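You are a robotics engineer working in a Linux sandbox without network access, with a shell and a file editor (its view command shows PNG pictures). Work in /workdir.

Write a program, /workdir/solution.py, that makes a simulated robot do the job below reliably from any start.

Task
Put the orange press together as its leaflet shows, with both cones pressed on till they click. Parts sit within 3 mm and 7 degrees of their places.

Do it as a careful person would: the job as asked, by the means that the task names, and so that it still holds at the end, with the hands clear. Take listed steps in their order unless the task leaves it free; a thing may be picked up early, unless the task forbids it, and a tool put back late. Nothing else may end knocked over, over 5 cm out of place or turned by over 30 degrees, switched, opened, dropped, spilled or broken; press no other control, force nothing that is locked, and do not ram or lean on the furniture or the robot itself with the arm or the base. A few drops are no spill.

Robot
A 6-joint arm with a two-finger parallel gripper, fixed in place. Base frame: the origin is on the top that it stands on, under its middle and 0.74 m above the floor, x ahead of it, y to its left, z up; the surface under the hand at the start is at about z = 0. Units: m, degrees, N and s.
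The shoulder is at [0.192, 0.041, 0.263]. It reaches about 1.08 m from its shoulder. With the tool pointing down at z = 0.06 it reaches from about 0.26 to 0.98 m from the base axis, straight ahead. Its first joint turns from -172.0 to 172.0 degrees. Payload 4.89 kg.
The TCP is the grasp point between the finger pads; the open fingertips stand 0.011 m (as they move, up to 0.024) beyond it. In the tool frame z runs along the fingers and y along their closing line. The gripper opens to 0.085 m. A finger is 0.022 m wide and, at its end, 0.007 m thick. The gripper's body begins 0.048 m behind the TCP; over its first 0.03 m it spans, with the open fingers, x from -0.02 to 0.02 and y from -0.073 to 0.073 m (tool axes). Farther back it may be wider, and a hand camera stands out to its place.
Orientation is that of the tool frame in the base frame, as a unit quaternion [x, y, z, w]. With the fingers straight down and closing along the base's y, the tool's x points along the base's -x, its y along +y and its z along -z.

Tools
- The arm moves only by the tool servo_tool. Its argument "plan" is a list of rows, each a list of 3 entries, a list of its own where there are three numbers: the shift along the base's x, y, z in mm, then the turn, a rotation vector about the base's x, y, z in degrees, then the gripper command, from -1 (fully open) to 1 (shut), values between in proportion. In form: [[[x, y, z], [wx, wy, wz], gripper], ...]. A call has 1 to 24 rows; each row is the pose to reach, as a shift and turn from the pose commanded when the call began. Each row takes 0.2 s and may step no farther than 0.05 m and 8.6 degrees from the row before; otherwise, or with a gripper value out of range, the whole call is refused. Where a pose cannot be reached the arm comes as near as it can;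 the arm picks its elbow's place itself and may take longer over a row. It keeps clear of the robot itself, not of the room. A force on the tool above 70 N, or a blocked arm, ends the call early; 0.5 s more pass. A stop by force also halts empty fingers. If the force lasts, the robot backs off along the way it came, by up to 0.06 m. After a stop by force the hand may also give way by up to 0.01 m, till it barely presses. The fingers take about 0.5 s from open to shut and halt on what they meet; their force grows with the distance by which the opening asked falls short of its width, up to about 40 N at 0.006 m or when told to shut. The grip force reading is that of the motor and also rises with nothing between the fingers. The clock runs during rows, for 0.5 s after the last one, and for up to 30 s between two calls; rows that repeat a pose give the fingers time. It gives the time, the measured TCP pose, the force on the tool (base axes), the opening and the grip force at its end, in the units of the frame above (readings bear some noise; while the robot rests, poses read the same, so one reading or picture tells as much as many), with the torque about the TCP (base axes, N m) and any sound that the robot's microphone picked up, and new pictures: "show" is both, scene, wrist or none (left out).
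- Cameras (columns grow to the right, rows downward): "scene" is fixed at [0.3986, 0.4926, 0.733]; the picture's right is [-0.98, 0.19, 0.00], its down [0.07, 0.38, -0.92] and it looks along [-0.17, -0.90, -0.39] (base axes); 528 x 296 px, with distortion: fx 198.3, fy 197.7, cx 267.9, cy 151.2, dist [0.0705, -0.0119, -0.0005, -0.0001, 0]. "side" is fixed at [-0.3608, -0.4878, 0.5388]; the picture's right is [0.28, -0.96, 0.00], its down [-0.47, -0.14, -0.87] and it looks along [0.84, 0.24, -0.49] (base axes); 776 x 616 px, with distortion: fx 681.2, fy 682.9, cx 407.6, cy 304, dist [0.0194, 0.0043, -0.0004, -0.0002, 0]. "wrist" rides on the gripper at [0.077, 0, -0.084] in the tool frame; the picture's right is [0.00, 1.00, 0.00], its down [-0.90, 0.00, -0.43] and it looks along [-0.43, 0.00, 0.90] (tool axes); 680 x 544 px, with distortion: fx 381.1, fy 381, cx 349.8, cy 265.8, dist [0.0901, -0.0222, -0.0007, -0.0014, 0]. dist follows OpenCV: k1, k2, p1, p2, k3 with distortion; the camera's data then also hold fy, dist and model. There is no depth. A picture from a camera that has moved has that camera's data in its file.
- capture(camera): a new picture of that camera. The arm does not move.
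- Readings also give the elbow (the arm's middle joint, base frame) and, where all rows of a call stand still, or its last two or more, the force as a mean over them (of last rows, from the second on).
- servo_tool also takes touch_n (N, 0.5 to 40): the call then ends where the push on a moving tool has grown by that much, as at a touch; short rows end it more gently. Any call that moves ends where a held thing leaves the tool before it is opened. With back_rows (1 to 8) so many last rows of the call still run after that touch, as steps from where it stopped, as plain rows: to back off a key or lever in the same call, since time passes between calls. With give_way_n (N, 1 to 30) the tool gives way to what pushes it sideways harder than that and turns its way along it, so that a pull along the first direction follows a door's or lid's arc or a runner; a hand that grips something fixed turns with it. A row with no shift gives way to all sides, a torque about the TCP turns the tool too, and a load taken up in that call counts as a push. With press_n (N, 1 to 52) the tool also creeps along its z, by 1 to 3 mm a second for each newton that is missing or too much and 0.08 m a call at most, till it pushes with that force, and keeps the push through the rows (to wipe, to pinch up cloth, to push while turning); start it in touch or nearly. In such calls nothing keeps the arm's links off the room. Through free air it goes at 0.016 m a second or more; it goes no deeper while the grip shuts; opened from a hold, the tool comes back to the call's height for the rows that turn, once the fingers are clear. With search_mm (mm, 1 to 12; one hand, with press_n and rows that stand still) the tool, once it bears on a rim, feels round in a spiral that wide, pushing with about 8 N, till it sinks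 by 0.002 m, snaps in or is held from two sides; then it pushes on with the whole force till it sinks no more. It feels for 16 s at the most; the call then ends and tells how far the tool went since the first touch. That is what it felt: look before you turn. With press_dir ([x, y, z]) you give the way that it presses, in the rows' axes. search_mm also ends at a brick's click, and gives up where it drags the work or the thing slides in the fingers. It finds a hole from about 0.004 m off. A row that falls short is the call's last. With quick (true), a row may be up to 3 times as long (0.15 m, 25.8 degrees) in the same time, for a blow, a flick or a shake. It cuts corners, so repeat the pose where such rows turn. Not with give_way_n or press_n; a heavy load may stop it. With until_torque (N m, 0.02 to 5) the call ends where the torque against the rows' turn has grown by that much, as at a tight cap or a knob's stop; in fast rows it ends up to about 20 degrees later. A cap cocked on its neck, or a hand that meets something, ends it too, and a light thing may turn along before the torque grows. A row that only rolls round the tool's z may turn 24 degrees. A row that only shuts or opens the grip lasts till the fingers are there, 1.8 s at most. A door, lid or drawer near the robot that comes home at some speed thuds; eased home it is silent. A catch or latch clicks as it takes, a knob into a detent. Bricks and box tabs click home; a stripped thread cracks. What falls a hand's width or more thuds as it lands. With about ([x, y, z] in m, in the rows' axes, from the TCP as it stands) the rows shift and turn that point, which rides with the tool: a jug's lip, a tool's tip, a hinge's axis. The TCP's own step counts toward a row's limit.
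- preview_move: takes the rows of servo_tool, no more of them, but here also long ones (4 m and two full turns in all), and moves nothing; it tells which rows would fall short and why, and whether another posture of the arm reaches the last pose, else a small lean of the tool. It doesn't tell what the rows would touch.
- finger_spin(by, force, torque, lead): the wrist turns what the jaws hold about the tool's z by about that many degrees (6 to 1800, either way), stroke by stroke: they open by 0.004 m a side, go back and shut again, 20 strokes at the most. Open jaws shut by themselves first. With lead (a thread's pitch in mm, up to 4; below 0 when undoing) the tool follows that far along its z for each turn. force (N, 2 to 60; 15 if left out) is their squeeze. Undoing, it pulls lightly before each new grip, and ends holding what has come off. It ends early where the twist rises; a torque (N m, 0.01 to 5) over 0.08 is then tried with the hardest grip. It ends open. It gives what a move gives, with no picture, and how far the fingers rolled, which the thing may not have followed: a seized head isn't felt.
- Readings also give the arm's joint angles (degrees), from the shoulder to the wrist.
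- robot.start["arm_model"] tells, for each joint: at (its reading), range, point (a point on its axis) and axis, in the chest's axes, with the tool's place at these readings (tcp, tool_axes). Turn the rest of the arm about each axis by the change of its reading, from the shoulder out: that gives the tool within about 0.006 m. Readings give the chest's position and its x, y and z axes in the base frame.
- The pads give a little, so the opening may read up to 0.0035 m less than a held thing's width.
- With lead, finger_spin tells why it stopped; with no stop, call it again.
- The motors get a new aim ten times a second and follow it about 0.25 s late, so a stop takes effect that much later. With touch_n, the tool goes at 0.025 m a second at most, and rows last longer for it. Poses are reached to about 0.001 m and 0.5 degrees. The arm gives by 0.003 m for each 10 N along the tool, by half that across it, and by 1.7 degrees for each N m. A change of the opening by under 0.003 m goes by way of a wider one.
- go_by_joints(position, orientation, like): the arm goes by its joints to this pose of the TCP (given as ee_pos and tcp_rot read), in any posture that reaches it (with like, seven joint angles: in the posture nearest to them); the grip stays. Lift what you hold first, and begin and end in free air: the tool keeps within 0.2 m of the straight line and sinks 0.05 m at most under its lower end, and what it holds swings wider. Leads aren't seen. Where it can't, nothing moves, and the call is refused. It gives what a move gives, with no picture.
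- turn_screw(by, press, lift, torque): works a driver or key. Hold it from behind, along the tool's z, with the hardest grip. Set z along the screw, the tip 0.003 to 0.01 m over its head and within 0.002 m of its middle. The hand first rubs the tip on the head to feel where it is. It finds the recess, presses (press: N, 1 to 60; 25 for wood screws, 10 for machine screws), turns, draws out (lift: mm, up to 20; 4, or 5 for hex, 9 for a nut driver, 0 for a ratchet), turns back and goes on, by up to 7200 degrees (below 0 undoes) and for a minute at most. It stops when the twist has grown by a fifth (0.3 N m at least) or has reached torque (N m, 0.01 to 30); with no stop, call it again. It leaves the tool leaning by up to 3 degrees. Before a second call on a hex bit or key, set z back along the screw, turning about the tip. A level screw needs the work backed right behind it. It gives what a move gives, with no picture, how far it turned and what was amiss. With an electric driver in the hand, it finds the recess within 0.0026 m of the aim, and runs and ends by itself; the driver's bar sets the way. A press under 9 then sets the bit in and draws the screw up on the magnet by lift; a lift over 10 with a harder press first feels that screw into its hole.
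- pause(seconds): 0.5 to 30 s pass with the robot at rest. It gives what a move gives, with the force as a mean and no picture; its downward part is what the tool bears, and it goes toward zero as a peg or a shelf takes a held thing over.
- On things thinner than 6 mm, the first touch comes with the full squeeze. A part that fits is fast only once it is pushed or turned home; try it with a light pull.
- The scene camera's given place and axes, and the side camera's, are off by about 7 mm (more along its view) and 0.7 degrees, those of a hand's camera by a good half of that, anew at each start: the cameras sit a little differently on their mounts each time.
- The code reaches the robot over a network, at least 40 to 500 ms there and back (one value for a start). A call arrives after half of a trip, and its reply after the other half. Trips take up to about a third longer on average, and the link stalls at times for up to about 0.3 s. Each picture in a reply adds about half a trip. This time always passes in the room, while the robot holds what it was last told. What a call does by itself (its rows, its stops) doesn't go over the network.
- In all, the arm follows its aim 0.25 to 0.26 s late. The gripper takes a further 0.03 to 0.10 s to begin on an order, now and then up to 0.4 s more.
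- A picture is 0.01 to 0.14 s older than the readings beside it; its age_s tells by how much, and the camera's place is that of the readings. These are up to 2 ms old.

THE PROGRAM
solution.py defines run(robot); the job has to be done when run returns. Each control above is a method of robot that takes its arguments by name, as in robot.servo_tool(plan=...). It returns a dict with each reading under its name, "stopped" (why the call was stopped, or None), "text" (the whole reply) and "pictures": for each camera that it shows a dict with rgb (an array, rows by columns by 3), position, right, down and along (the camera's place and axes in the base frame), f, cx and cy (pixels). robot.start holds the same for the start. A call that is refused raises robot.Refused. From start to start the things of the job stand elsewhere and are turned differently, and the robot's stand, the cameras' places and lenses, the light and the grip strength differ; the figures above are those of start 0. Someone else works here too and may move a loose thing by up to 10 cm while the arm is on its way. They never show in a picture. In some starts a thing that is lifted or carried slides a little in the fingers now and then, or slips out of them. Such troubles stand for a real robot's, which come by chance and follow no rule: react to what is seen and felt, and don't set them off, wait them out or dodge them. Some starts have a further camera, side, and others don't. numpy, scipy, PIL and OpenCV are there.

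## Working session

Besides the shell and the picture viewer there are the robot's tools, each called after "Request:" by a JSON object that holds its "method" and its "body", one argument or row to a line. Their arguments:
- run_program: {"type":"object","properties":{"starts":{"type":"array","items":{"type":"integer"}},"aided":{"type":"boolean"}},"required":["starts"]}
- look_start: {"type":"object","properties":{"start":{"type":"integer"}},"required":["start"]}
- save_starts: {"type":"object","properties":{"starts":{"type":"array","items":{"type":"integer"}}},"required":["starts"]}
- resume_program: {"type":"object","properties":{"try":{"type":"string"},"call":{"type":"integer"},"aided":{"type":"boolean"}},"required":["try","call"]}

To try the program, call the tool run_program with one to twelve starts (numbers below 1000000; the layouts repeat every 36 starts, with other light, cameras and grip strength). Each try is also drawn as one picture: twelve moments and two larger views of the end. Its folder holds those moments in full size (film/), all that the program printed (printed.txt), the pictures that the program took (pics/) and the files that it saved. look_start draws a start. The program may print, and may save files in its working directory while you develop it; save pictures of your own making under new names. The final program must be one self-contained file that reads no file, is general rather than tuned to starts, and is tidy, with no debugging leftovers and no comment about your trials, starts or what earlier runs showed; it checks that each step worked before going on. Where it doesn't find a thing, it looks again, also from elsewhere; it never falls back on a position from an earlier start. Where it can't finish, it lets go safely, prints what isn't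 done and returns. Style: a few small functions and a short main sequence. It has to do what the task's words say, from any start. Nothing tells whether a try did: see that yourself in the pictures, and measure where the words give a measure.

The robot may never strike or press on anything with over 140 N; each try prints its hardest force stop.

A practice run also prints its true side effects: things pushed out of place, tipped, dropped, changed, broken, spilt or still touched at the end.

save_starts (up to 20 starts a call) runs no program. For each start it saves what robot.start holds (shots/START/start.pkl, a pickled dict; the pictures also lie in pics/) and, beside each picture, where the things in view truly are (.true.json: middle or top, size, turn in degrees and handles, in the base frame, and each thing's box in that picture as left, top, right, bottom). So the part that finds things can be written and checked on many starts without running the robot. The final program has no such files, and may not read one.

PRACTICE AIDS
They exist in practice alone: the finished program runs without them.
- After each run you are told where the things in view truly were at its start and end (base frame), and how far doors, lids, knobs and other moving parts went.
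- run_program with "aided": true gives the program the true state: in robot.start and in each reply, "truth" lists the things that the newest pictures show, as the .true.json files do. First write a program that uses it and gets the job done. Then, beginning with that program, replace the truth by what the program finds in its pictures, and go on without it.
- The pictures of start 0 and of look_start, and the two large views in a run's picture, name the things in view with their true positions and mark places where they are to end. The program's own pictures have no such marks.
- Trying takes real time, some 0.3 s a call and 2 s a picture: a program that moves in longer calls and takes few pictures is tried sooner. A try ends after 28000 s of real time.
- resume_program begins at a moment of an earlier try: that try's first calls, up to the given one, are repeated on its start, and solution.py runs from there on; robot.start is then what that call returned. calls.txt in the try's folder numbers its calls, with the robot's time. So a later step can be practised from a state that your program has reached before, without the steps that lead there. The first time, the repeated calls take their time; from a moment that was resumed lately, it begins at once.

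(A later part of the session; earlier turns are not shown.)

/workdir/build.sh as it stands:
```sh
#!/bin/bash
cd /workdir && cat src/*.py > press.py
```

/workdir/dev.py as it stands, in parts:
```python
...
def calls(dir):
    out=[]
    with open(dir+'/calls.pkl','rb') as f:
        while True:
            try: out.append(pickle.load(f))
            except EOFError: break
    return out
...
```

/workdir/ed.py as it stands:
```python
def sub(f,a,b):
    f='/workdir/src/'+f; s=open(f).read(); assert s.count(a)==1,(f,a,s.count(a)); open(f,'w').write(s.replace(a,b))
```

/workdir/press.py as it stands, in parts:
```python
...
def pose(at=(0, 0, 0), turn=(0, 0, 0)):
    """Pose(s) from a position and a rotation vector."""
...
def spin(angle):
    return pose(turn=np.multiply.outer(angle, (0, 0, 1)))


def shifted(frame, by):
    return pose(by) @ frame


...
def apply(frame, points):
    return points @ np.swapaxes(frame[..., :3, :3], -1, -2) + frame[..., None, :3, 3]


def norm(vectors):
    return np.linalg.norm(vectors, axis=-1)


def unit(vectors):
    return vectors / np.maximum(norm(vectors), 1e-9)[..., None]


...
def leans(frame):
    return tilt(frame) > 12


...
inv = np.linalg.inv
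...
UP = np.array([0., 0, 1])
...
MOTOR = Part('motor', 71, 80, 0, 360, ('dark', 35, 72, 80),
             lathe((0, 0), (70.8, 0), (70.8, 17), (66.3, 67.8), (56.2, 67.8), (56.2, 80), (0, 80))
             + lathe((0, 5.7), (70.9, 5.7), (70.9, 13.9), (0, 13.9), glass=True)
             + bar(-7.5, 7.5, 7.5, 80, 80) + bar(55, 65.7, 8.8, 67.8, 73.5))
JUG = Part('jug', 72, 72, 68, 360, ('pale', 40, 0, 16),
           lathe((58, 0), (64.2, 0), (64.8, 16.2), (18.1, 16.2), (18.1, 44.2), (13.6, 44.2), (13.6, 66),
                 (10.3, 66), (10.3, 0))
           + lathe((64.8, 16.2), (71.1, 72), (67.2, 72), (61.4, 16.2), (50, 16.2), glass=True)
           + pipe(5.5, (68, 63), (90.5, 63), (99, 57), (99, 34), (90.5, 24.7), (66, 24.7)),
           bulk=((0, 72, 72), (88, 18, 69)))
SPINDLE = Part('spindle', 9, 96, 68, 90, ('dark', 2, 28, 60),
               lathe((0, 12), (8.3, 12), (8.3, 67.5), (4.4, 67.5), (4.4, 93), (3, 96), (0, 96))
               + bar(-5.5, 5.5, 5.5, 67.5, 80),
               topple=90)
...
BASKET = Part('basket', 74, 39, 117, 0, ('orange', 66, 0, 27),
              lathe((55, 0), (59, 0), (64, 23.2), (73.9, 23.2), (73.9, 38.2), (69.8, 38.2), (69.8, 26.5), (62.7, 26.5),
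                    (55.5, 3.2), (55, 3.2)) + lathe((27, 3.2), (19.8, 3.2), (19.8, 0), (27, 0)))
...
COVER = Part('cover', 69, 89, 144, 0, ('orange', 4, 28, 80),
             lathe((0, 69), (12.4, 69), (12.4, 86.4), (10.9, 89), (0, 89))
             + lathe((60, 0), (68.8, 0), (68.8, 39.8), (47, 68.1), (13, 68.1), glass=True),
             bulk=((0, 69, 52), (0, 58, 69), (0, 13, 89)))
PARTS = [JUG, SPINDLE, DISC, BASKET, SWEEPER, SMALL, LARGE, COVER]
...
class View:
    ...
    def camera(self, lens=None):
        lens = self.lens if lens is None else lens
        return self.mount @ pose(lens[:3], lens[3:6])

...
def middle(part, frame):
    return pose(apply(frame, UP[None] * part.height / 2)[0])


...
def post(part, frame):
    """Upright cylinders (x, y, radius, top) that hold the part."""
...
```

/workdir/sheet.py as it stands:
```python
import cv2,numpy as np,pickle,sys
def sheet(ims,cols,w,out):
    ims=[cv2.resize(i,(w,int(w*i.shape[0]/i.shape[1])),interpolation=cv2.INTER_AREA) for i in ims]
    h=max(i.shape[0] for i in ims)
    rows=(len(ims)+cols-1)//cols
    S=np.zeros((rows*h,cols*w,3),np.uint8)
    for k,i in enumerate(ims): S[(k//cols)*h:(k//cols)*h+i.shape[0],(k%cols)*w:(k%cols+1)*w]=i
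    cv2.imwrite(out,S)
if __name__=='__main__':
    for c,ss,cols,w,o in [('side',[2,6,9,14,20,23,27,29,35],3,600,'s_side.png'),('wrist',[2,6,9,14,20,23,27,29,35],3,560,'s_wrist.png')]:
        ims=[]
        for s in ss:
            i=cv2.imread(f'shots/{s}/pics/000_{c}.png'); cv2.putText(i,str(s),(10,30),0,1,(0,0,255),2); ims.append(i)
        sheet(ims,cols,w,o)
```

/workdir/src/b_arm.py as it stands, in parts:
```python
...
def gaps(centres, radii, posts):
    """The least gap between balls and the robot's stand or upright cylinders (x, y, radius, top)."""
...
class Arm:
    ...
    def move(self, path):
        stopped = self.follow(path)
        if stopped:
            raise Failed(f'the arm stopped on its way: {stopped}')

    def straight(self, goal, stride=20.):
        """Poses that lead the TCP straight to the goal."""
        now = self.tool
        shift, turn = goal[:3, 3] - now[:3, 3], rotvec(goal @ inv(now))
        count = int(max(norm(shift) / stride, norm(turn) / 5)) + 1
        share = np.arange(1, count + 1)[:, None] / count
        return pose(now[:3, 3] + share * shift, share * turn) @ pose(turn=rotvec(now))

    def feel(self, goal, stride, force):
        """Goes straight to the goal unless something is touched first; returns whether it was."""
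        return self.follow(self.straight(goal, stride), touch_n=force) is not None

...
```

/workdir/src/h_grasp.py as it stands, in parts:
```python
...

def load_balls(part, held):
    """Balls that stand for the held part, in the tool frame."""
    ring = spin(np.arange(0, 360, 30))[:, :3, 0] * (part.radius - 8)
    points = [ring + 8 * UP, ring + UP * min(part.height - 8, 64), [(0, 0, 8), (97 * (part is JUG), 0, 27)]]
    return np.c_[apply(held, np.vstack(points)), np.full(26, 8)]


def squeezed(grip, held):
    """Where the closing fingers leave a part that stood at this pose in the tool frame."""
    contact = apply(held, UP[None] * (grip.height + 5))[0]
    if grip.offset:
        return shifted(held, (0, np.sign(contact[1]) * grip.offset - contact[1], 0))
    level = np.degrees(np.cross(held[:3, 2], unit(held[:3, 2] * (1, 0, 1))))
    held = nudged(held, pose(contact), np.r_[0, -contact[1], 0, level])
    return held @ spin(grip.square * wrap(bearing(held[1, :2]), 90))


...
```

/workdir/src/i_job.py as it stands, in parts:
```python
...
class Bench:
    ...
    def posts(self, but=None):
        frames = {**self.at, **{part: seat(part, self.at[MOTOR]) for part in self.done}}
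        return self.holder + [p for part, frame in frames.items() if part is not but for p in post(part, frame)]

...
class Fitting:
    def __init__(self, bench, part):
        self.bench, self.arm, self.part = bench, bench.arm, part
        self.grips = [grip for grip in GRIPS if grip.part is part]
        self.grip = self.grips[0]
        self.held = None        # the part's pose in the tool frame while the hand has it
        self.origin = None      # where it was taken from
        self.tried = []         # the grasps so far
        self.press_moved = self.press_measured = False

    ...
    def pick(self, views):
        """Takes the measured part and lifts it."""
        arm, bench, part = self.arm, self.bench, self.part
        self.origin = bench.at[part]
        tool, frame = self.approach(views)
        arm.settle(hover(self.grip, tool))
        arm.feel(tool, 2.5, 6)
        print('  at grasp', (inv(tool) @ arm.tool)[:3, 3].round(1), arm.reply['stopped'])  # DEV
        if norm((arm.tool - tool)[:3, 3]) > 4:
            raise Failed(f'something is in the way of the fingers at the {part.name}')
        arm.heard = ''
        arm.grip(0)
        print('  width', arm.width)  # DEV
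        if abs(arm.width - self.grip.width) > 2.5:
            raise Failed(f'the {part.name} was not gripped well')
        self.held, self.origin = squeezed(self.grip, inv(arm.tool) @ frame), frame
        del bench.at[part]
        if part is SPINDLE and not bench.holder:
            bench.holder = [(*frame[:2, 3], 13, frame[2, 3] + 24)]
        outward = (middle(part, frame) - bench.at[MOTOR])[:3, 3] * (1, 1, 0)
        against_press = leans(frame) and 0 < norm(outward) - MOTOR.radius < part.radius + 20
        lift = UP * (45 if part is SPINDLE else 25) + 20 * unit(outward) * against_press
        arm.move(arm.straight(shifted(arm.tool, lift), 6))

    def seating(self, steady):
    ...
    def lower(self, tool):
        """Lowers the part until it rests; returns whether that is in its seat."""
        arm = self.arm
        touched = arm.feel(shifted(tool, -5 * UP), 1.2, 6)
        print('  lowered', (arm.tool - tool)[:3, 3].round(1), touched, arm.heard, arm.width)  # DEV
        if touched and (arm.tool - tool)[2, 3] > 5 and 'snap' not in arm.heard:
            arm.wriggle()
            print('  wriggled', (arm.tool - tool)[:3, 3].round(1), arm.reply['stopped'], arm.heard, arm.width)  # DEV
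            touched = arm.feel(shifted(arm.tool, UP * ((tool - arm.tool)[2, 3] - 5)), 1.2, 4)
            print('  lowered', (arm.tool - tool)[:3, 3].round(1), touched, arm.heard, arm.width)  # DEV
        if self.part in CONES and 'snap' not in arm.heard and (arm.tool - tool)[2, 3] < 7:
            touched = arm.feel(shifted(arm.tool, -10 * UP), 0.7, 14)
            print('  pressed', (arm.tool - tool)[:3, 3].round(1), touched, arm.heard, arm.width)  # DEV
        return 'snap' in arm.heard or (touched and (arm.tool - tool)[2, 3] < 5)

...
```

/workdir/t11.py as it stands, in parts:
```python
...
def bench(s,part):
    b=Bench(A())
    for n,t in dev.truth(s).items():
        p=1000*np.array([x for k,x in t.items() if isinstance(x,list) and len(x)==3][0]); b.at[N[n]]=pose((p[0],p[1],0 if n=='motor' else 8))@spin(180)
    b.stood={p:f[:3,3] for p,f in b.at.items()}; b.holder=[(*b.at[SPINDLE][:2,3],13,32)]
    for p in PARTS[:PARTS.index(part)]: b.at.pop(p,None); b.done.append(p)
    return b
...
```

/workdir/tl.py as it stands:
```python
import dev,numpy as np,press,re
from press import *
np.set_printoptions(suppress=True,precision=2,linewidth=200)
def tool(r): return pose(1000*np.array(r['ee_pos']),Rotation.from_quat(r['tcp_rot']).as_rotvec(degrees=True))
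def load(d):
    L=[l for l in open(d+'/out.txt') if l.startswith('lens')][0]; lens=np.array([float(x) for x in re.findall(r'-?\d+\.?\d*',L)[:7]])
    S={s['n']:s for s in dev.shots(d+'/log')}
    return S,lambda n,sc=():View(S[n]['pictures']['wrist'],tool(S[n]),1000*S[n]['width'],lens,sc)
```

View /workdir/a.png

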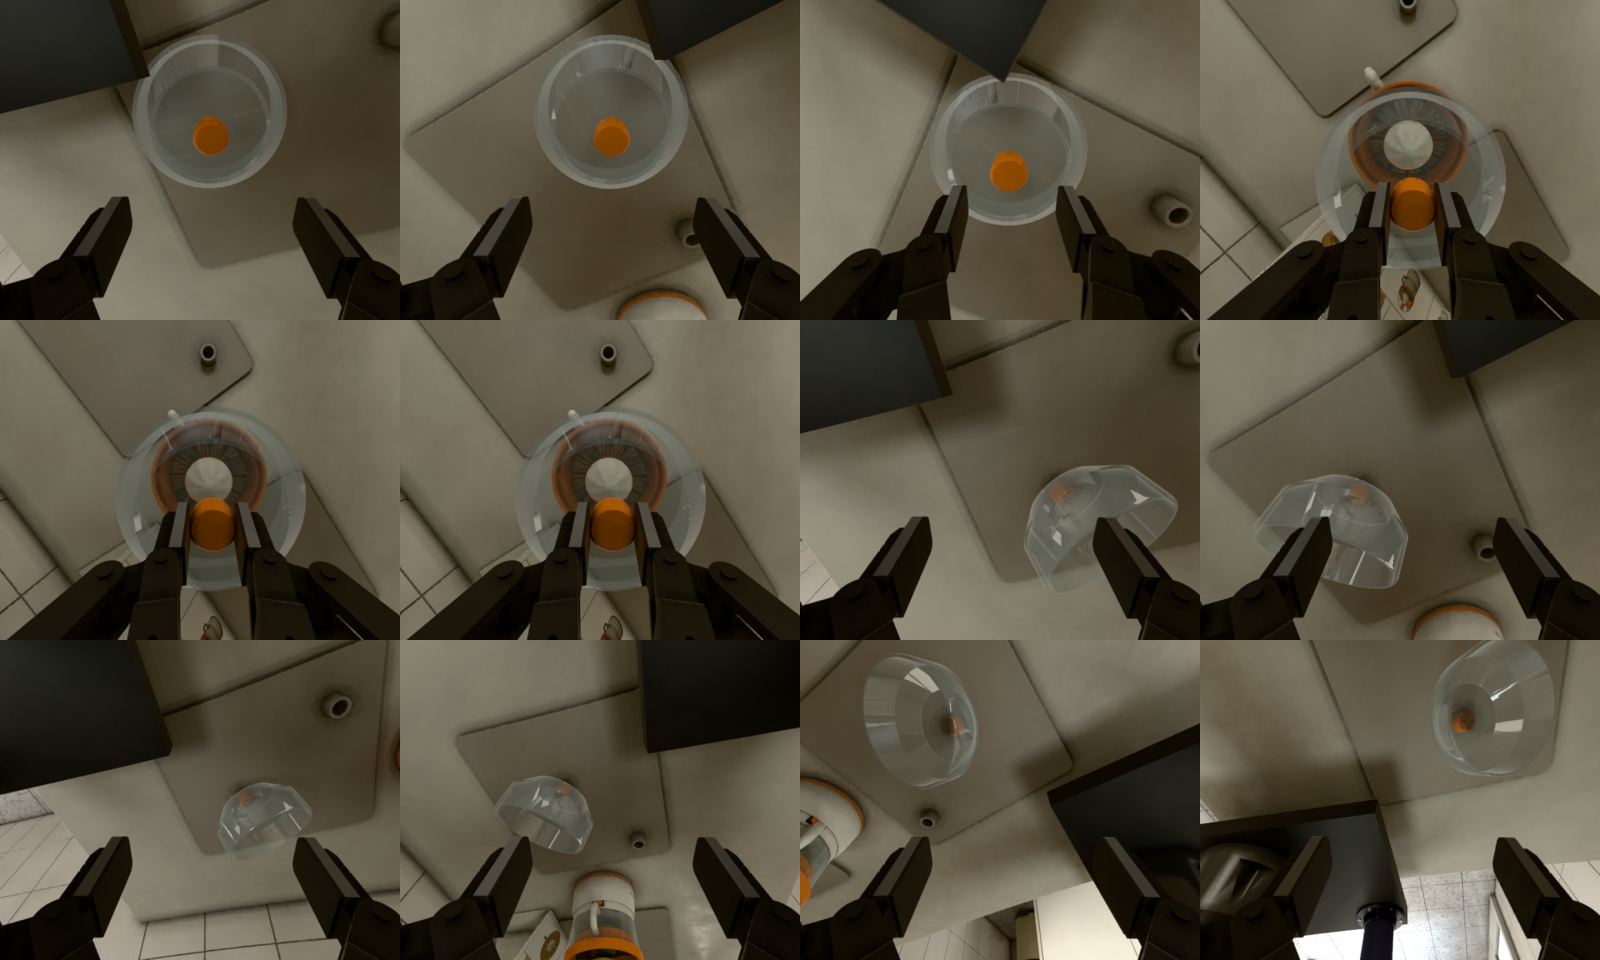

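```bash
cd /workdir && export OMP_NUM_THREADS=1; python3 - <<'EOF'
from tl import *
import glob,collections
S,V=load('runs/040_start202'); A=np.zeros((3,3)); b=np.zeros(3)
for n,px in ((294,(253,129)),(297,(442,102)),(300,(345,138))):
    p=S[n]['pictures']['wrist']; v=V(n); K=np.array([[p['f'],0,p['cx']],[0,p['fy'],p['cy']],[0,0,1]]); u=cv2.undistortPoints(np.array([[px]],float),K,np.array(p['dist'])).ravel()
    d=unit(v.camera()[:3,:3]@np.r_[u,1]); M=np.eye(3)-np.outer(d,d); A+=M; b+=M@v.camera()[:3,3]
c=np.linalg.solve(A,b); print('corner',c,'from cover axis',norm(c[:2]-(184.9,-265)))
Z=collections.defaultdict(list)
for f in glob.glob('runs/03[0-9]*/out.txt')+glob.glob('runs/04*/out.txt')+glob.glob('runs/02[5-9]*/out.txt'):
    for l in open(f):
        if l.startswith('=='): part=l[3:8]
        if l.startswith('  lowered'):
            z=float(re.findall(r'-?\d+\.?\d*',l)[2]); Z[part].append((z,'True' in l))
for k,v in Z.items(): print(k,np.percentile([z for z,_ in v],[0,10,50,90,100]),'untouched',sum(not t for _,t in v),'of',len(v))
EOF
```

```text
corner [ 152.26 -214.28   78.03] from cover axis 60.31368102432623
jug 5 [0.1 0.1 0.6 0.9 0.9] untouched 0 of 11
spind [-0.4 -0.2  0.3  1.1  2.3] untouched 0 of 43
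pulp  [0.3 0.5 0.8 1.1 1.4] untouched 0 of 41
baske [-0.8  -0.42 -0.2   0.2   0.4 ] untouched 0 of 39
sweep [-0.9  -0.32  0.    0.4   0.5 ] untouched 0 of 39
small [-0.6  0.1 11.4 12.3 12.9] untouched 0 of 101
large [-1.3 -0.2  0.2  0.6  0.8] untouched 0 of 33
cover [-4.9  -1.91  0.2   0.46  0.8 ] untouched 3 of 38
jug 6 [0.1  0.35 0.65 1.   1.9 ] untouched 0 of 26
jug 7 [0.6  0.6  0.7  1.06 1.1 ] untouched 0 of 5
```

```bash
cd /workdir && cat > /tmp/e1.py <<'EOF'
import sys,re; sys.path.insert(0,'/workdir')
from ed import sub
f='i_job.py'
sub(f,'''        self.held, self.origin = squeezed(self.grip, inv(arm.tool) @ frame), frame
        del bench.at[part]
''','''        self.held = squeezed(self.grip, inv(arm.tool) @ frame)
        del bench.at[part]
''')
sub(f,'''        outward = (middle(part, frame) - bench.at[MOTOR])[:3, 3] * (1, 1, 0)
        against_press = leans(frame) and 0 < norm(outward) - MOTOR.radius < part.radius + 20
        lift = UP * (45 if part is SPINDLE else 25) + 20 * unit(outward) * against_press
        arm.move(arm.straight(shifted(arm.tool, lift), 6))
''','''        aside = way_out(part, frame, bench.posts())
        print('  aside', aside.round())  # DEV
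        self.origin = shifted(frame, aside)
        arm.move(arm.straight(shifted(arm.tool, aside + UP * (45 if part is SPINDLE else 25)), 6))
''')
sub(f,'''        self.origin = None      # where it was taken from''','''        self.origin = None      # where it stands, or would be put back''')
sub(f,'''        touched = arm.feel(shifted(tool, -5 * UP), 1.2, 6)''','''        touched = arm.feel(shifted(tool, -15 * UP), 1.2, 6)''')
sub(f,'''UP * ((tool - arm.tool)[2, 3] - 5)), 1.2, 4)''','''UP * ((tool - arm.tool)[2, 3] - 15)), 1.2, 4)''')
sub('h_grasp.py','''def squeezed(''','''def way_out(part, frame, posts):
    """The sideways shift that takes a part on the table clear of what stands close by or hangs over it."""
    shifts = np.vstack([size * spin(np.arange(0, 360, 30))[:, :3, 0] for size in (0, 12, 24, 36)])
    balls = load_balls(part, frame)
    room = gaps(balls[:, :3] + shifts[:, None], balls[:, 3], posts)
    on_table = gaps(middle(part, frame)[None, :3, 3] * (1, 1, 0), 0, posts) > 0
    return shifts[np.argmin(norm(shifts) + 5 * np.clip(6 - room, 0, None))] * on_table


def squeezed(''')
sub('h_grasp.py','''    """Balls that stand for the held part, in the tool frame."""''','''    """Balls that stand for the part at this pose."""''')
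sub('h_grasp.py','def load_balls(part, held):','def load_balls(part, frame):')
sub('h_grasp.py','np.c_[apply(held, np.vstack(points))','np.c_[apply(frame, np.vstack(points))')
EOF
python3 /tmp/e1.py; ./build.sh; export OMP_NUM_THREADS=1; python3 - <<'EOF'
from t11 import *
np.set_printoptions(suppress=True)
for s in range(36):
    try: b=bench(s,JUG)
    except Exception as e: continue
    out=[]
    for p in PARTS:
        if p in b.at:
            f=b.at.pop(p); a=way_out(p,f,b.posts()); b.done.append(p)
            if norm(a): out.append(f'{p.name} {f[:2,3].round()} {a[:2].round()}')
    if out: print(s,out)
print(way_out(COVER,pose((185,-265,8)),[]), way_out(BASKET,pose((439,-404,67))@spin(-144)@pose(turn=(0,55,0))@pose(-UP*19),post(MOTOR,pose((530,-334,0)))+post(JUG,pose((530,-334,68))@spin(180))))
EOF
```

```text
0 ['cover [ 195. -264.] [10. -6.]']
4 ['cover [ 187. -273.] [-12. -21.]']
5 ['cover [ 151. -275.] [ -0. -24.]']
6 ['cover [ 195. -281.] [12.  0.]']
7 ['cover [ 136. -288.] [ -0. -12.]']
8 ['cover [ 192. -267.] [10. -6.]']
12 ['cover [ 199. -281.] [ -6. -10.]']
13 ['cover [ 198. -267.] [  6. -10.]']
15 ['cover [ 195. -277.] [12.  0.]']
16 ['cover [ 185. -274.] [-12. -21.]']
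19 ['cover [ 195. -264.] [10. -6.]']
20 ['cover [  91. -289.] [ -0. -12.]']
21 ['cover [ 194. -256.] [ 12. -21.]']
22 ['cover [ 184. -266.] [ 21. -12.]']
26 ['cover [ 195. -264.] [10. -6.]']
29 ['jug [239. -43.] [36.  0.]']
33 ['cover [ 195. -264.] [10. -6.]']
34 ['cover [ 153. -289.] [ -0. -12.]']
[ 20.78460969 -12.           0.        ] [-12.         -20.78460969   0.        ]
```

Request:
{"method": "run_program", "body": {
  "starts": [202,172,174,204,205,206]
}}

```text
start 202: the program ran to its end; ended at 602 s after 291 calls; force stops 0; side effects: none; picture: runs/041_start202/film.png
truly, at the start (base frame, m): press motor middle [0.53, -0.334, 0.04], turned 180.0 degrees; juice jug middle [0.761, -0.22, 0.044], turned -87.0 degrees; drive spindle middle [0.363, -0.237, 0.056], turned -176.0 degrees; pulp disc middle [0.877, -0.402, 0.019], turned -178.0 degrees; strainer basket middle [0.349, -0.389, 0.027], turned -176.0 degrees; pulp sweeper middle [0.712, -0.413, 0.021], turned -158.0 degrees; dust cover middle [0.184, -0.266, 0.053], turned -176.0 degrees; small cone middle [0.151, -0.427, 0.029], turned 11.0 degrees; large cone middle [0.927, -0.285, 0.034], turned 144.0 degrees; parts board middle [0.784, -0.325, 0.004], turned -178.0 degrees; parts board middle [0.269, -0.329, 0.016], turned -176.0 degrees
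truly, at the end (base frame, m): press motor middle [0.53, -0.334, 0.04], turned -180.0 degrees; juice jug middle [0.511, -0.334, 0.104], turned 180.0 degrees; drive spindle middle [0.53, -0.334, 0.116], turned 180.0 degrees; pulp disc middle [0.529, -0.335, 0.123], turned 180.0 degrees; strainer basket middle [0.529, -0.334, 0.136], turned -145.0 degrees; pulp sweeper middle [0.53, -0.334, 0.137], turned -180.0 degrees; dust cover middle [0.53, -0.334, 0.188], turned -146.0 degrees; small cone middle [0.53, -0.334, 0.171], turned 41.0 degrees; large cone middle [0.53, -0.334, 0.179], turned 112.0 degrees; parts board middle [0.269, -0.329, 0.016], turned -176.0 degrees

start 172: the program ran to its end; ended at 1146 s after 570 calls; force stops 0; side effects: none; picture: runs/041_start172/film.png
truly, at the start (base frame, m): press motor middle [0.523, -0.353, 0.04], turned 179.0 degrees; juice jug middle [0.644, -0.167, 0.041], turned 0.0 degrees; drive spindle middle [0.363, -0.272, 0.056], turned -179.0 degrees; pulp disc middle [0.963, -0.374, 0.016], turned -10.0 degrees; strainer basket middle [0.331, -0.491, 0.027], turned -15.0 degrees; pulp sweeper middle [0.708, -0.413, 0.021], turned -159.0 degrees; dust cover middle [0.184, -0.29, 0.053], turned -179.0 degrees; small cone middle [0.117, -0.49, 0.029], turned -71.0 degrees; large cone middle [0.838, -0.188, 0.034], turned 119.0 degrees; parts board middle [0.265, -0.358, 0.016], turned -179.0 degrees
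truly, at the end (base frame, m): press motor middle [0.524, -0.352, 0.04], turned -179.0 degrees; juice jug middle [0.506, -0.352, 0.104], turned -180.0 degrees; drive spindle middle [0.524, -0.352, 0.116], turned -90.0 degrees; pulp disc middle [0.523, -0.352, 0.123], turned -31.0 degrees; strainer basket middle [0.524, -0.352, 0.136], turned 14.0 degrees; pulp sweeper middle [0.524, -0.352, 0.137], turned 180.0 degrees; dust cover middle [0.523, -0.354, 0.188], turned -147.0 degrees; small cone middle [0.524, -0.352, 0.171], turned -11.0 degrees; large cone middle [0.524, -0.352, 0.179], turned 88.0 degrees; parts board middle [0.265, -0.358, 0.016], turned -179.0 degrees

start 174: the program ran to its end; ended at 1375 s after 631 calls; force stops 0; side effects: press large on the floor; picture: runs/041_start174/film.png
truly, at the start (base frame, m): press motor middle [0.538, -0.33, 0.04], turned -173.0 degrees; juice jug middle [0.728, -0.229, 0.044], turned -107.0 degrees; drive spindle middle [0.373, -0.297, 0.056], turned 175.0 degrees; pulp disc middle [0.883, -0.413, 0.019], turned 179.0 degrees; strainer basket middle [0.159, -0.459, 0.027], turned 170.0 degrees; pulp sweeper middle [0.718, -0.417, 0.021], turned -161.0 degrees; dust cover middle [0.274, -0.246, 0.053], turned 172.0 degrees; small cone middle [0.442, -0.15, 0.021], turned -150.0 degrees; large cone middle [0.912, -0.134, 0.026], turned -177.0 degrees; parts board middle [0.265, -0.372, 0.016], turned 175.0 degrees
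truly, at the end (base frame, m): press motor middle [0.537, -0.331, 0.04], turned -173.0 degrees; juice jug middle [0.519, -0.334, 0.104], turned -172.0 degrees; drive spindle middle [0.538, -0.33, 0.116], turned -174.0 degrees; pulp disc middle [0.537, -0.331, 0.123], turned -167.0 degrees; strainer basket middle [0.537, -0.332, 0.136], turned -133.0 degrees; pulp sweeper middle [0.537, -0.331, 0.137], turned -174.0 degrees; dust cover middle [0.274, -0.246, 0.053], turned 172.0 degrees; small cone middle [0.538, -0.33, 0.171], turned -173.0 degrees; large cone middle [0.793, 0.135, -0.719], turned -130.0 degrees

start 204: the program ran to its end; ended at 626 s after 306 calls; force stops 0; side effects: none; picture: runs/041_start204/film.png
truly, at the start (base frame, m): press motor middle [0.53, -0.334, 0.04], turned 180.0 degrees; juice jug middle [0.739, -0.159, 0.044], turned 93.0 degrees; drive spindle middle [0.381, -0.29, 0.056], turned 178.0 degrees; pulp disc middle [0.936, -0.335, 0.019], turned 47.0 degrees; strainer basket middle [0.443, -0.55, 0.024], turned 170.0 degrees; pulp sweeper middle [0.692, -0.346, 0.021], turned -79.0 degrees; dust cover middle [0.201, -0.3, 0.053], turned 178.0 degrees; small cone middle [0.163, -0.488, 0.029], turned -64.0 degrees; large cone middle [0.908, -0.201, 0.034], turned -106.0 degrees; parts board middle [0.279, -0.372, 0.016], turned 178.0 degrees
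truly, at the end (base frame, m): press motor middle [0.53, -0.334, 0.04], turned 180.0 degrees; juice jug middle [0.512, -0.334, 0.104], turned 180.0 degrees; drive spindle middle [0.53, -0.334, 0.116], turned 179.0 degrees; pulp disc middle [0.531, -0.334, 0.123], turned 30.0 degrees; strainer basket middle [0.53, -0.334, 0.136], turned -158.0 degrees; pulp sweeper middle [0.53, -0.334, 0.137], turned -90.0 degrees; dust cover middle [0.53, -0.334, 0.188], turned -152.0 degrees; small cone middle [0.53, -0.334, 0.171], turned -35.0 degrees; large cone middle [0.53, -0.334, 0.179], turned -136.0 degrees; parts board middle [0.279, -0.372, 0.016], turned 178.0 degrees

start 205: the program ran to its end; ended at 536 s after 315 calls; force stops 0; side effects: none; picture: runs/041_start205/film.png
truly, at the start (base frame, m): press motor middle [0.543, -0.332, 0.04], turned 180.0 degrees; juice jug middle [0.762, -0.171, 0.041], turned 46.0 degrees; drive spindle middle [0.39, -0.218, 0.056], turned -179.0 degrees; pulp disc middle [0.804, -0.391, 0.019], turned 134.0 degrees; strainer basket middle [0.367, -0.37, 0.027], turned -179.0 degrees; pulp sweeper middle [0.548, -0.168, 0.013], turned -38.0 degrees; dust cover middle [0.099, -0.325, 0.05], turned -134.0 degrees; small cone middle [0.332, -0.509, 0.021], turned 154.0 degrees; large cone middle [0.94, -0.246, 0.034], turned -171.0 degrees
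truly, at the end (base frame, m): press motor middle [0.543, -0.332, 0.04], turned 180.0 degrees; juice jug middle [0.525, -0.332, 0.104], turned 180.0 degrees; drive spindle middle [0.543, -0.333, 0.116], turned 180.0 degrees; pulp disc middle [0.543, -0.333, 0.123], turned 120.0 degrees; strainer basket middle [0.543, -0.332, 0.136], turned 179.0 degrees; pulp sweeper middle [0.544, -0.333, 0.137], turned -90.0 degrees; dust cover middle [0.543, -0.332, 0.188], turned -132.0 degrees; small cone middle [0.543, -0.333, 0.171], turned -177.0 degrees; large cone middle [0.543, -0.333, 0.179], turned 158.0 degrees; parts board middle [0.291, -0.305, 0.016], turned -179.0 degrees

start 206: the program ran to its end; ended at 538 s after 291 calls; force stops 0; side effects: none; picture: runs/041_start206/film.png
truly, at the start (base frame, m): press motor middle [0.531, -0.321, 0.04], turned -175.0 degrees; juice jug middle [0.741, -0.181, 0.044], turned 12.0 degrees; drive spindle middle [0.375, -0.249, 0.056], turned -180.0 degrees; pulp disc middle [0.88, -0.406, 0.019], turned 176.0 degrees; strainer basket middle [0.347, -0.457, 0.027], turned -82.0 degrees; pulp sweeper middle [0.715, -0.4, 0.021], turned -164.0 degrees; dust cover middle [0.195, -0.264, 0.053], turned -180.0 degrees; small cone middle [0.159, -0.564, 0.021], turned -155.0 degrees; large cone middle [0.925, -0.212, 0.034], turned 20.0 degrees; parts board middle [0.275, -0.334, 0.016], turned -180.0 degrees
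truly, at the end (base frame, m): press motor middle [0.531, -0.321, 0.04], turned -175.0 degrees; juice jug middle [0.513, -0.323, 0.104], turned -175.0 degrees; drive spindle middle [0.53, -0.322, 0.116], turned -175.0 degrees; pulp disc middle [0.531, -0.321, 0.123], turned 156.0 degrees; strainer basket middle [0.53, -0.322, 0.136], turned -47.0 degrees; pulp sweeper middle [0.53, -0.322, 0.137], turned -174.0 degrees; dust cover middle [0.531, -0.322, 0.188], turned -145.0 degrees; small cone middle [0.53, -0.322, 0.171], turned -119.0 degrees; large cone middle [0.53, -0.322, 0.179], turned -4.0 degrees; parts board middle [0.275, -0.334, 0.016], turned -180.0 degrees
```

```bash
cd /workdir; python3 sm.py runs/041*; grep -c snap runs/041*/out.txt | tr '\n' ' '
```

```text
041_start172 real 2163 cpu 283 worst 2.1/0.6 ['spind:the fingers are empty.', 'spind:the fingers are empty.', 'spind:slid4/20q0.25', 'spind:wriggled', 'spind:slid4/24q0.19', 'spind:the spindle has shifted in the fingers.', 'spind:the spindle has moved.', 'spind:the spindle has moved.', 'spind:the spindle has moved.', 'spind:slid3/9q0.16', 'spind:the spindle has shifted in the fingers.', 'spind:slid2/19q0.24', 'small:slid1/7q0.46', 'large:slid8/3q0.39', 'cover:slid4/0q0.46'] lowq ['spind0.0', 'spind0.0', 'spind0.03', 'spind0.18', 'spind0.19', 'spind0.23', 'spind0.23', 'spind0.22', 'spind0.16', 'spind0.12', 'spind0.08', 'spind0.0', 'spind0.0', 'spind0.0', 'spind0.22']
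041_start174 real 2921 cpu 950 worst 1.4/0.7 ['baske:the basket has moved.', 'small:slid4/8q0.54', 'large:the fingers are empty.', 'large:the hand cannot get there.', 'large:the arm stopped on its way: out of reach.', 'large:the large cone has moved.', 'large:something is in the way of the fingers at the ', 'large:the hand cannot get there.', 'large:the hand cannot get there.', 'large:the hand cannot get there.', 'large:the hand cannot get there.', 'large:the hand cannot get there.', 'large:the hand cannot get there.', 'Stopped: the large cone was not found. Not in place: large cone, cover'] lowq ['baske0.08', 'large0.01', 'large0.21', 'large0.09', 'large0.01', 'large0.24', 'large0.28', 'large0.0', 'large0.1', 'large0.28', 'large0.26', 'large0.22', 'large0.17', 'large0.1', 'large0.13', 'large0.18', 'large0.25', 'large0.19', 'large0.13', 'large0.29', 'large0.34', 'large0.32', 'large0.35', 'large0.32', 'large0.17', 'large0.13', 'large0.07', 'large0.04', 'large0.1', 'large0.29', 'large0.17', 'large0.21', 'large0.15', 'large0.19', 'large0.18', 'large0.16', 'large0.15']
041_start202 real 1108 cpu 62 worst 1.7/0.9 ['small:slid2/6q0.5', 'large:slid4/5q0.54', 'cover:slid3/1q0.34'] lowq []
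041_start204 real 1122 cpu 63 worst 1.3/0.8 ['jug 6:the fingers are empty.', 'small:slid3/7q0.51', 'large:slid8/4q0.41'] lowq []
041_start205 real 1041 cpu 63 worst 0.9/0.6 ['baske:the fingers are empty.', 'small:slid2/8q0.5', 'cover:slid4/0q0.33'] lowq []
041_start206 real 1014 cpu 62 worst 1.6/0.9 ['small:slid3/6q0.52'] lowq []
runs/041_start172/out.txt:2 runs/041_start174/out.txt:1 runs/041_start202/out.txt:2 runs/041_start204/out.txt:2 runs/041_start205/out.txt:2 runs/041_start206/out.txt:2 
```

```bash
cd /workdir && awk '/^== large/{f=1} f' runs/041_start174/out.txt | cut -c1-100 | awk '!/spot/ || $NF>0.4' | head -90
```

```text
== large cone 429.8
  measured [ 913.  -133.7    0.7] 0.9 -0.0 [0.63 0.57]
   grasp 2.5 345.0 0.0 1.0 cost 0.6
  hover 0.6
  refit [ 0.  -0.1 -0.1] 1.0
  at grasp [ 0.5 -0.  -0.4] None
  width 57.5
  aside [0. 0. 0.]
Trying again: the fingers are empty.
  measured [ 729.7 -282.7  236.6] 11.1 -10.8 [0.05 0.01]
  measured [ 694.6 -501.4   26.6] 109.7 12.0 [0.24 0.21]
   spot large cone [ 581. -271.   33.] [ 540.5 -287.9   23.7] 96.5 0.45
  measured [ 533.  -288.1   29.4] 100.5 -138.3 [0.33 0.09]
   spot large cone [ 581. -269.   33.] [ 539.9 -288.7   19.7] 86.2 0.47
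  measured [ 535.7 -290.4   23.6] 91.5 -105.7 [0.41 0.01]
   spot large cone [ 559. -274.   19.] [ 529.9 -281.6    4.2] 29.9 0.41
  measured [ 520.4 -287.9    0.6] 28.7 101.3 [0.24 0.27]
  measured [ 540.1 -267.7   33.2] 113.6 -104.4 [0.34 0.28]
   grasp 2.5 150.0 105.0 1.0 cost 1135.1
   grasp -4 165.0 140.0 1.0 cost 1094.1
Trying again: the hand cannot get there.
  measured [ 555.2 -269.    38.1] 113.2 -87.7 [0.25 0.  ]
  measured [ 302.7 -253.    35.2] 110.0 22.0 [0.16 0.1 ]
  measured [ 532.9 -283.3   22.3] 40.2 -106.1 [0.32 0.28]
   grasp 2.5 345.0 -25.0 1.0 cost 41.7
Trying again: the arm stopped on its way: out of reach.
  measured [ 528.1 -283.4   23.2] 40.1 -105.7 [0.31 0.26]
   grasp 2.5 165.0 5.0 1.0 cost 51.2
  hover 0.13
Trying again: the large cone has moved.
  measured [ 533.2 -281.8   24.7] 41.6 -116.2 [0.29 0.22]
   grasp 2.5 345.0 -5.0 1.0 cost 58.2
  hover 0.2
  refit [-0.3  0.2  0.1] 41.8
  at grasp [  0.2   0.3 -51.8] stopped in row 9: the force on the tool changed by as much as was ask
Trying again: something is in the way of the fingers at the large cone.
  measured [ 553.3 -278.4   26.4] 41.4 -92.0 [0.22 0.17]
  measured [ 305.2 -239.1   39.7] 117.3 65.1 [0.15 0.1 ]
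  measured [ 302.9 -254.2   35.6] 118.7 52.3 [0.14 0.13]
  measured [ 524.  -271.1   40.4] 74.1 -172.7 [0.25 0.18]
  measured [ 524.4 -277.5   41.2] 67.9 -150.2 [0.3  0.25]
   grasp 2.5 180.0 60.0 1.0 cost 1087.9
   grasp -4 30.0 -45.0 1.0 cost 1111.6
Trying again: the hand cannot get there.
  measured [ 517.  -279.8   41.5] 68.4 -159.3 [0.27 0.19]
  measured [ 311.2 -257.    42.1] 111.5 87.0 [0.17 0.13]
  measured [ 496.4 -337.    28.5] 102.1 148.9 [0.48 0.29]
   grasp 2.5 15.0 -80.0 1.0 cost 1088.1
   grasp -4 0.0 -85.0 1.0 cost 1110.1
Trying again: the hand cannot get there.
  measured [ 496.4 -330.6   28.8] 102.5 135.0 [0.47 0.34]
   grasp 2.5 0.0 -95.0 1.0 cost 1077.2
   grasp -4 0.0 -95.0 1.0 cost 1104.8
Trying again: the hand cannot get there.
  measured [ 495.2 -320.8   31.5] 100.7 123.2 [0.45 0.32]
   grasp 2.5 330.0 -75.0 0.0 cost 1081.2
   grasp -4 330.0 -75.0 0.6 cost 1106.6
Trying again: the hand cannot get there.
  measured [ 494.1 -321.3   31.1] 100.1 109.6 [0.37 0.35]
   grasp 2.5 330.0 -80.0 0.0 cost 1087.8
   grasp -4 330.0 -80.0 0.6 cost 1111.8
Trying again: the hand cannot get there.
  measured [ 493.9 -318.7   32.1] 100.6 102.9 [0.38 0.32]
   grasp 2.5 330.0 -95.0 0.0 cost 1087.6
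   grasp -4 330.0 -95.0 0.6 cost 1111.3
Trying again: the hand cannot get there.
  measured [ 493.6 -310.6   37.5] 102.0 96.6 [0.27 0.17]
  measured [ 605.8 -520.8   44. ] 119.7 -132.5 [0.13 0.13]
  measured [ 282.9 -287.3   32.6] 107.3 36.7 [0.11 0.07]
   spot large cone [ 466. -338.   32.] [ 483.1 -356.5   29. ] 67.0 0.54
  measured [ 478.2 -340.6   23.8] 63.9 127.8 [0.05 0.04]
  measured [ 495.5 -333.6   23. ] 133.8 104.5 [0.27 0.1 ]
  measured [ 489.4 -351.8   25. ] 133.9 -66.1 [0.33 0.29]
  measured [ 493.2 -374.    27.9] 134.3 -50.6 [0.25 0.17]
  measured [ 545.  -286.8   30.7] 117.0 10.0 [0.27 0.21]
  measured [ 490.1 -315.5   39.6] 61.4 -136.2 [0.3  0.15]
  measured [ 499.8 -294.1   39.5] 75.1 54.9 [0.26 0.19]
  measured [ 498.9 -295.    39.2] 72.8 60.3 [0.26 0.18]
  measured [ 747.8 -522.2   26.6] 98.8 -152.2 [0.22 0.16]
  measured [1204.4 -182.3   18.6] 91.0 26.5 [0.3  0.15]
Stopped: the large cone was not found. Not in place: large cone, cover
real 2921 cpu 950
```

```bash
cd /workdir && awk '/^== spin/{f=1} /^== pulp/{exit} f' runs/041_start172/out.txt | cut -c1-100 | awk '!/spot/ || $NF>0.36' | grep -v "grasp [0-9]" | head -120
```

```text
== spindle 131.7
  measured [ 363.2 -273.2    8.2] 0.7 89.4 [0.46 0.43]
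  hover 0.4
  refit [-0.2  0.8  0.1] 0.3
  at grasp [-0.3  1.3 -0.5] None
  width 11.2
  aside [0. 0. 0.]
Trying again: the fingers are empty.
  measured [ 365.  -273.3   59.3] 4.6 -147.0 [0.   0.08]
   spot spindle [ 363. -272.    4.] [ 363.7 -272.5    8.1] 0.6 0.4
   spot spindle [ 363. -272.   18.] [ 363.9 -272.4    8.1] 0.7 0.41
  measured [ 363.4 -272.9    7.9] 0.5 -2.2 [0.46 0.43]
  hover 0.46
  refit [-0.2  0.3  0. ] 0.3
  at grasp [0.5 0.3 0.1] None
  width 10.8
  aside [0. 0. 0.]
Trying again: the fingers are empty.
  measured [ 378.6 -275.5   57.3] 1.6 7.9 [0.  0.1]
   spot spindle [ 364. -273.    4.] [ 363.1 -272.5    7.9] 0.6 0.4
   spot spindle [ 364. -273.   18.] [ 363.2 -272.5    8. ] 0.6 0.4
  measured [ 363.6 -273.4    7.9] 1.1 86.6 [0.47 0.44]
  hover 0.43
  refit [-0.1  0.3  0. ] 0.9
  at grasp [1.5 0.6 0.9] None
  width 11.0
  aside [0. 0. 0.]
   in hand [-0.1 -0.  -0.1] [ 0.2  0.1 -0. ] 0.15
   in hand [ 3.7  0.4 -1. ] [-0.8 20.5  0.4] 0.25
  press seen 0.45 0.43 [-0.5  0.2]
  lowered [ 0.6  0.2 13.2] True  10.9
  wriggled [ 8.7 -0.6  6.5] None  10.9
  lowered [ 9.1 -0.7  6.5] True  11.1
   in hand [0.3 0.  0.3] [-0.4 -0.5  0.2] 0.04
   in hand [-4.2  0.1 -0.1] [ -0.8 -23.5   0.4] 0.19
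Trying again: the spindle has shifted in the fingers.
  measured [ 364.1 -273.4   -9.7] 3.0 -179.4 [0.03 0.11]
  measured [ 331.4 -392.1   14.6] 94.9 132.3 [0.2  0.18]
  measured [ 334.1 -391.2   12.9] 90.8 133.1 [0.21 0.19]
  measured [ 466.5 -391.3  -15.7] 21.7 134.9 [0.28 0.23]
  hover 0.12
Trying again: the spindle has moved.
  measured [ 469.1 -394.9  -14.5] 23.5 129.8 [0.28 0.23]
  hover 0.07
Trying again: the spindle has moved.
  measured [ 468.2 -391.   -15. ] 25.7 138.1 [0.28 0.22]
  hover 0.02
Trying again: the spindle has moved.
  measured [ 470.  -394.9  -14.8] 25.6 137.9 [0.25 0.16]
  measured [ 393.5 -438.4   14.7] 90.9 71.8 [0.12 0.15]
  measured [ 396.7 -432.5    9.6] 88.0 -102.4 [0.08 0.19]
  measured [ 616.3 -556.9   11.2] 87.3 37.8 [0.   0.05]
  measured [ 614.7 -558.4   15.6] 91.2 25.1 [0.   0.04]
   spot spindle [ 581. -166.   12.] [ 583.1 -163.4   11.3] 89.9 0.46
  measured [ 584.4 -163.1    6.5] 88.7 46.7 [0.5  0.46]
  hover 0.39
  refit [-0. -0.  0.] 88.6
  at grasp [-0.3  1.  -1.1] None
  width 8.9
  aside [0. 0. 0.]
   in hand [0.7 0.  0.4] [ 0.  -0.5  0.1] 0.19
   in hand [ 1.3 -0.3  2.8] [-0.1  8.7 -1.2] 0.16
Trying again: the spindle has shifted in the fingers.
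  measured [ 583.3 -162.3   59.2] 88.4 -135.2 [0. 0.]
   spot spindle [ 470. -269.   12.] [ 471.8 -267.1    7.5] 89.1 0.38
   spot spindle [ 459. -275.   12.] [ 471.8 -267.1    7.5] 89.3 0.38
   spot spindle [ 602. -316.   12.] [ 599.3 -321.1   15.3] 91.7 0.39
  measured [ 612.9 -309.3    8.5] 90.2 1.6 [0.22 0.26]
  measured [ 472.9 -267.2    6.7] 88.7 38.1 [0.55 0.5 ]
  hover 0.43
  refit [ 0.1  0.1 -0.3] 88.4
  at grasp [-0.4  0.8  0.3] None
  width 8.5
  aside [0. 0. 0.]
  stand at [ 622. -236.  105.] lean 70 askew 0
  stood [ 598.5 -231.     1.6] stopped in row 17: the force on the tool changed by as much as was as
  measured [ 602.1 -232.8   -0.5] 0.3 31.1 [0.49 0.44]
  hover 0.43
  refit [0.  0.1 0.1] 0.3
  at grasp [ 0.9  1.4 -1.8] None
  width 10.8
  aside [0. 0. 0.]
   in hand [-0.3 -0.1 -0.3] [0.3 0.  0.1] 0.33
   in hand [ 1.6  0.2 -2.4] [ 0.3 19.1 -0.5] 0.24
  press seen 0.3 0.45 [1.7 1.8]
  lowered [ 0.2 -0.1  0.2] True  10.8
  measured [ 524.3 -352.2   67.8] 0.5 -0.2 [0.45 0.39]
  check [-1.5 -1.4 -0.2] 0.5 0.6
```

```bash
cd /workdir && export OMP_NUM_THREADS=1; python3 - <<'EOF'
from tl import *
import sheet
d='runs/041_start174'
S,V=load(d); ns=[n for n in S if S[n]['tag']=='large cone']; print(ns[:30])
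sheet.sheet([S[n]['pictures']['wrist']['rgb'][:,:,::-1].copy() for n in ns[3:15]],4,400,'a.png')
for n,name,k,r,tag in dev.calls(d+'/log'):
    if tag=='large cone' and name=='servo_tool' and ns[2]<n<ns[4]: print(n,len(k['plan']),k['plan'][-1][2],tool(r)[:3,3].round(1),round(1000*r['width'],1),round(r['time'],1),r['stopped'],r.get('heard'))
print([(n,r.get('heard'),round(r['time'])) for n,name,k,r,tag in dev.calls(d+'/log') if r.get('heard')])
EOF
```

```text
[251, 254, 257, 269, 272, 275, 278, 281, 285, 288, 291, 294, 297, 300, 303, 306, 309, 312, 315, 320, 323, 326, 329, 332, 335, 338, 342, 345, 348, 355]
258 1 -0.8352941176470587 [ 912.  -134.1   91.4] 78.1 445.6 None None
259 1 -0.8352941176470587 [ 911.5 -133.6   91.1] 78.1 446.4 None None
260 20 -0.8352941176470587 [ 912.2 -132.2   43. ] 78.1 451.0 None None
261 8 -0.8352941176470587 [ 912.2 -133.7   23.2] 78.1 453.2 None None
262 1 1.0 [ 912.3 -133.8   23.3] 57.5 454.8 None None
263 5 1.0 [ 912.3 -134.2   47.5] 57.5 456.4 None None
264 20 1.0 [ 743.3 -263.2  256.8] 0.0 461.2 stopped in row 20: the held thing left the tool; the commanded pose is now the measured one thud
265 1 -0.8352941176470587 [ 744.1 -262.6  255.9] 77.9 462.6 None thud, thud, thud
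266 8 -0.8352941176470587 [ 743.6 -262.5  336.4] 77.9 464.8 None None
268 6 -1.0 [ 726.9 -233.3  360.4] 85.0 466.9 None None
269 2 -1.0 [ 726.9 -233.6  360. ] 85.0 467.9 None None
271 11 -1.0 [ 711.3 -276.4  362.2] 85.0 471.1 None None
[(240, 'snap', 419), (264, 'thud', 461), (265, 'thud, thud, thud', 463)]
```

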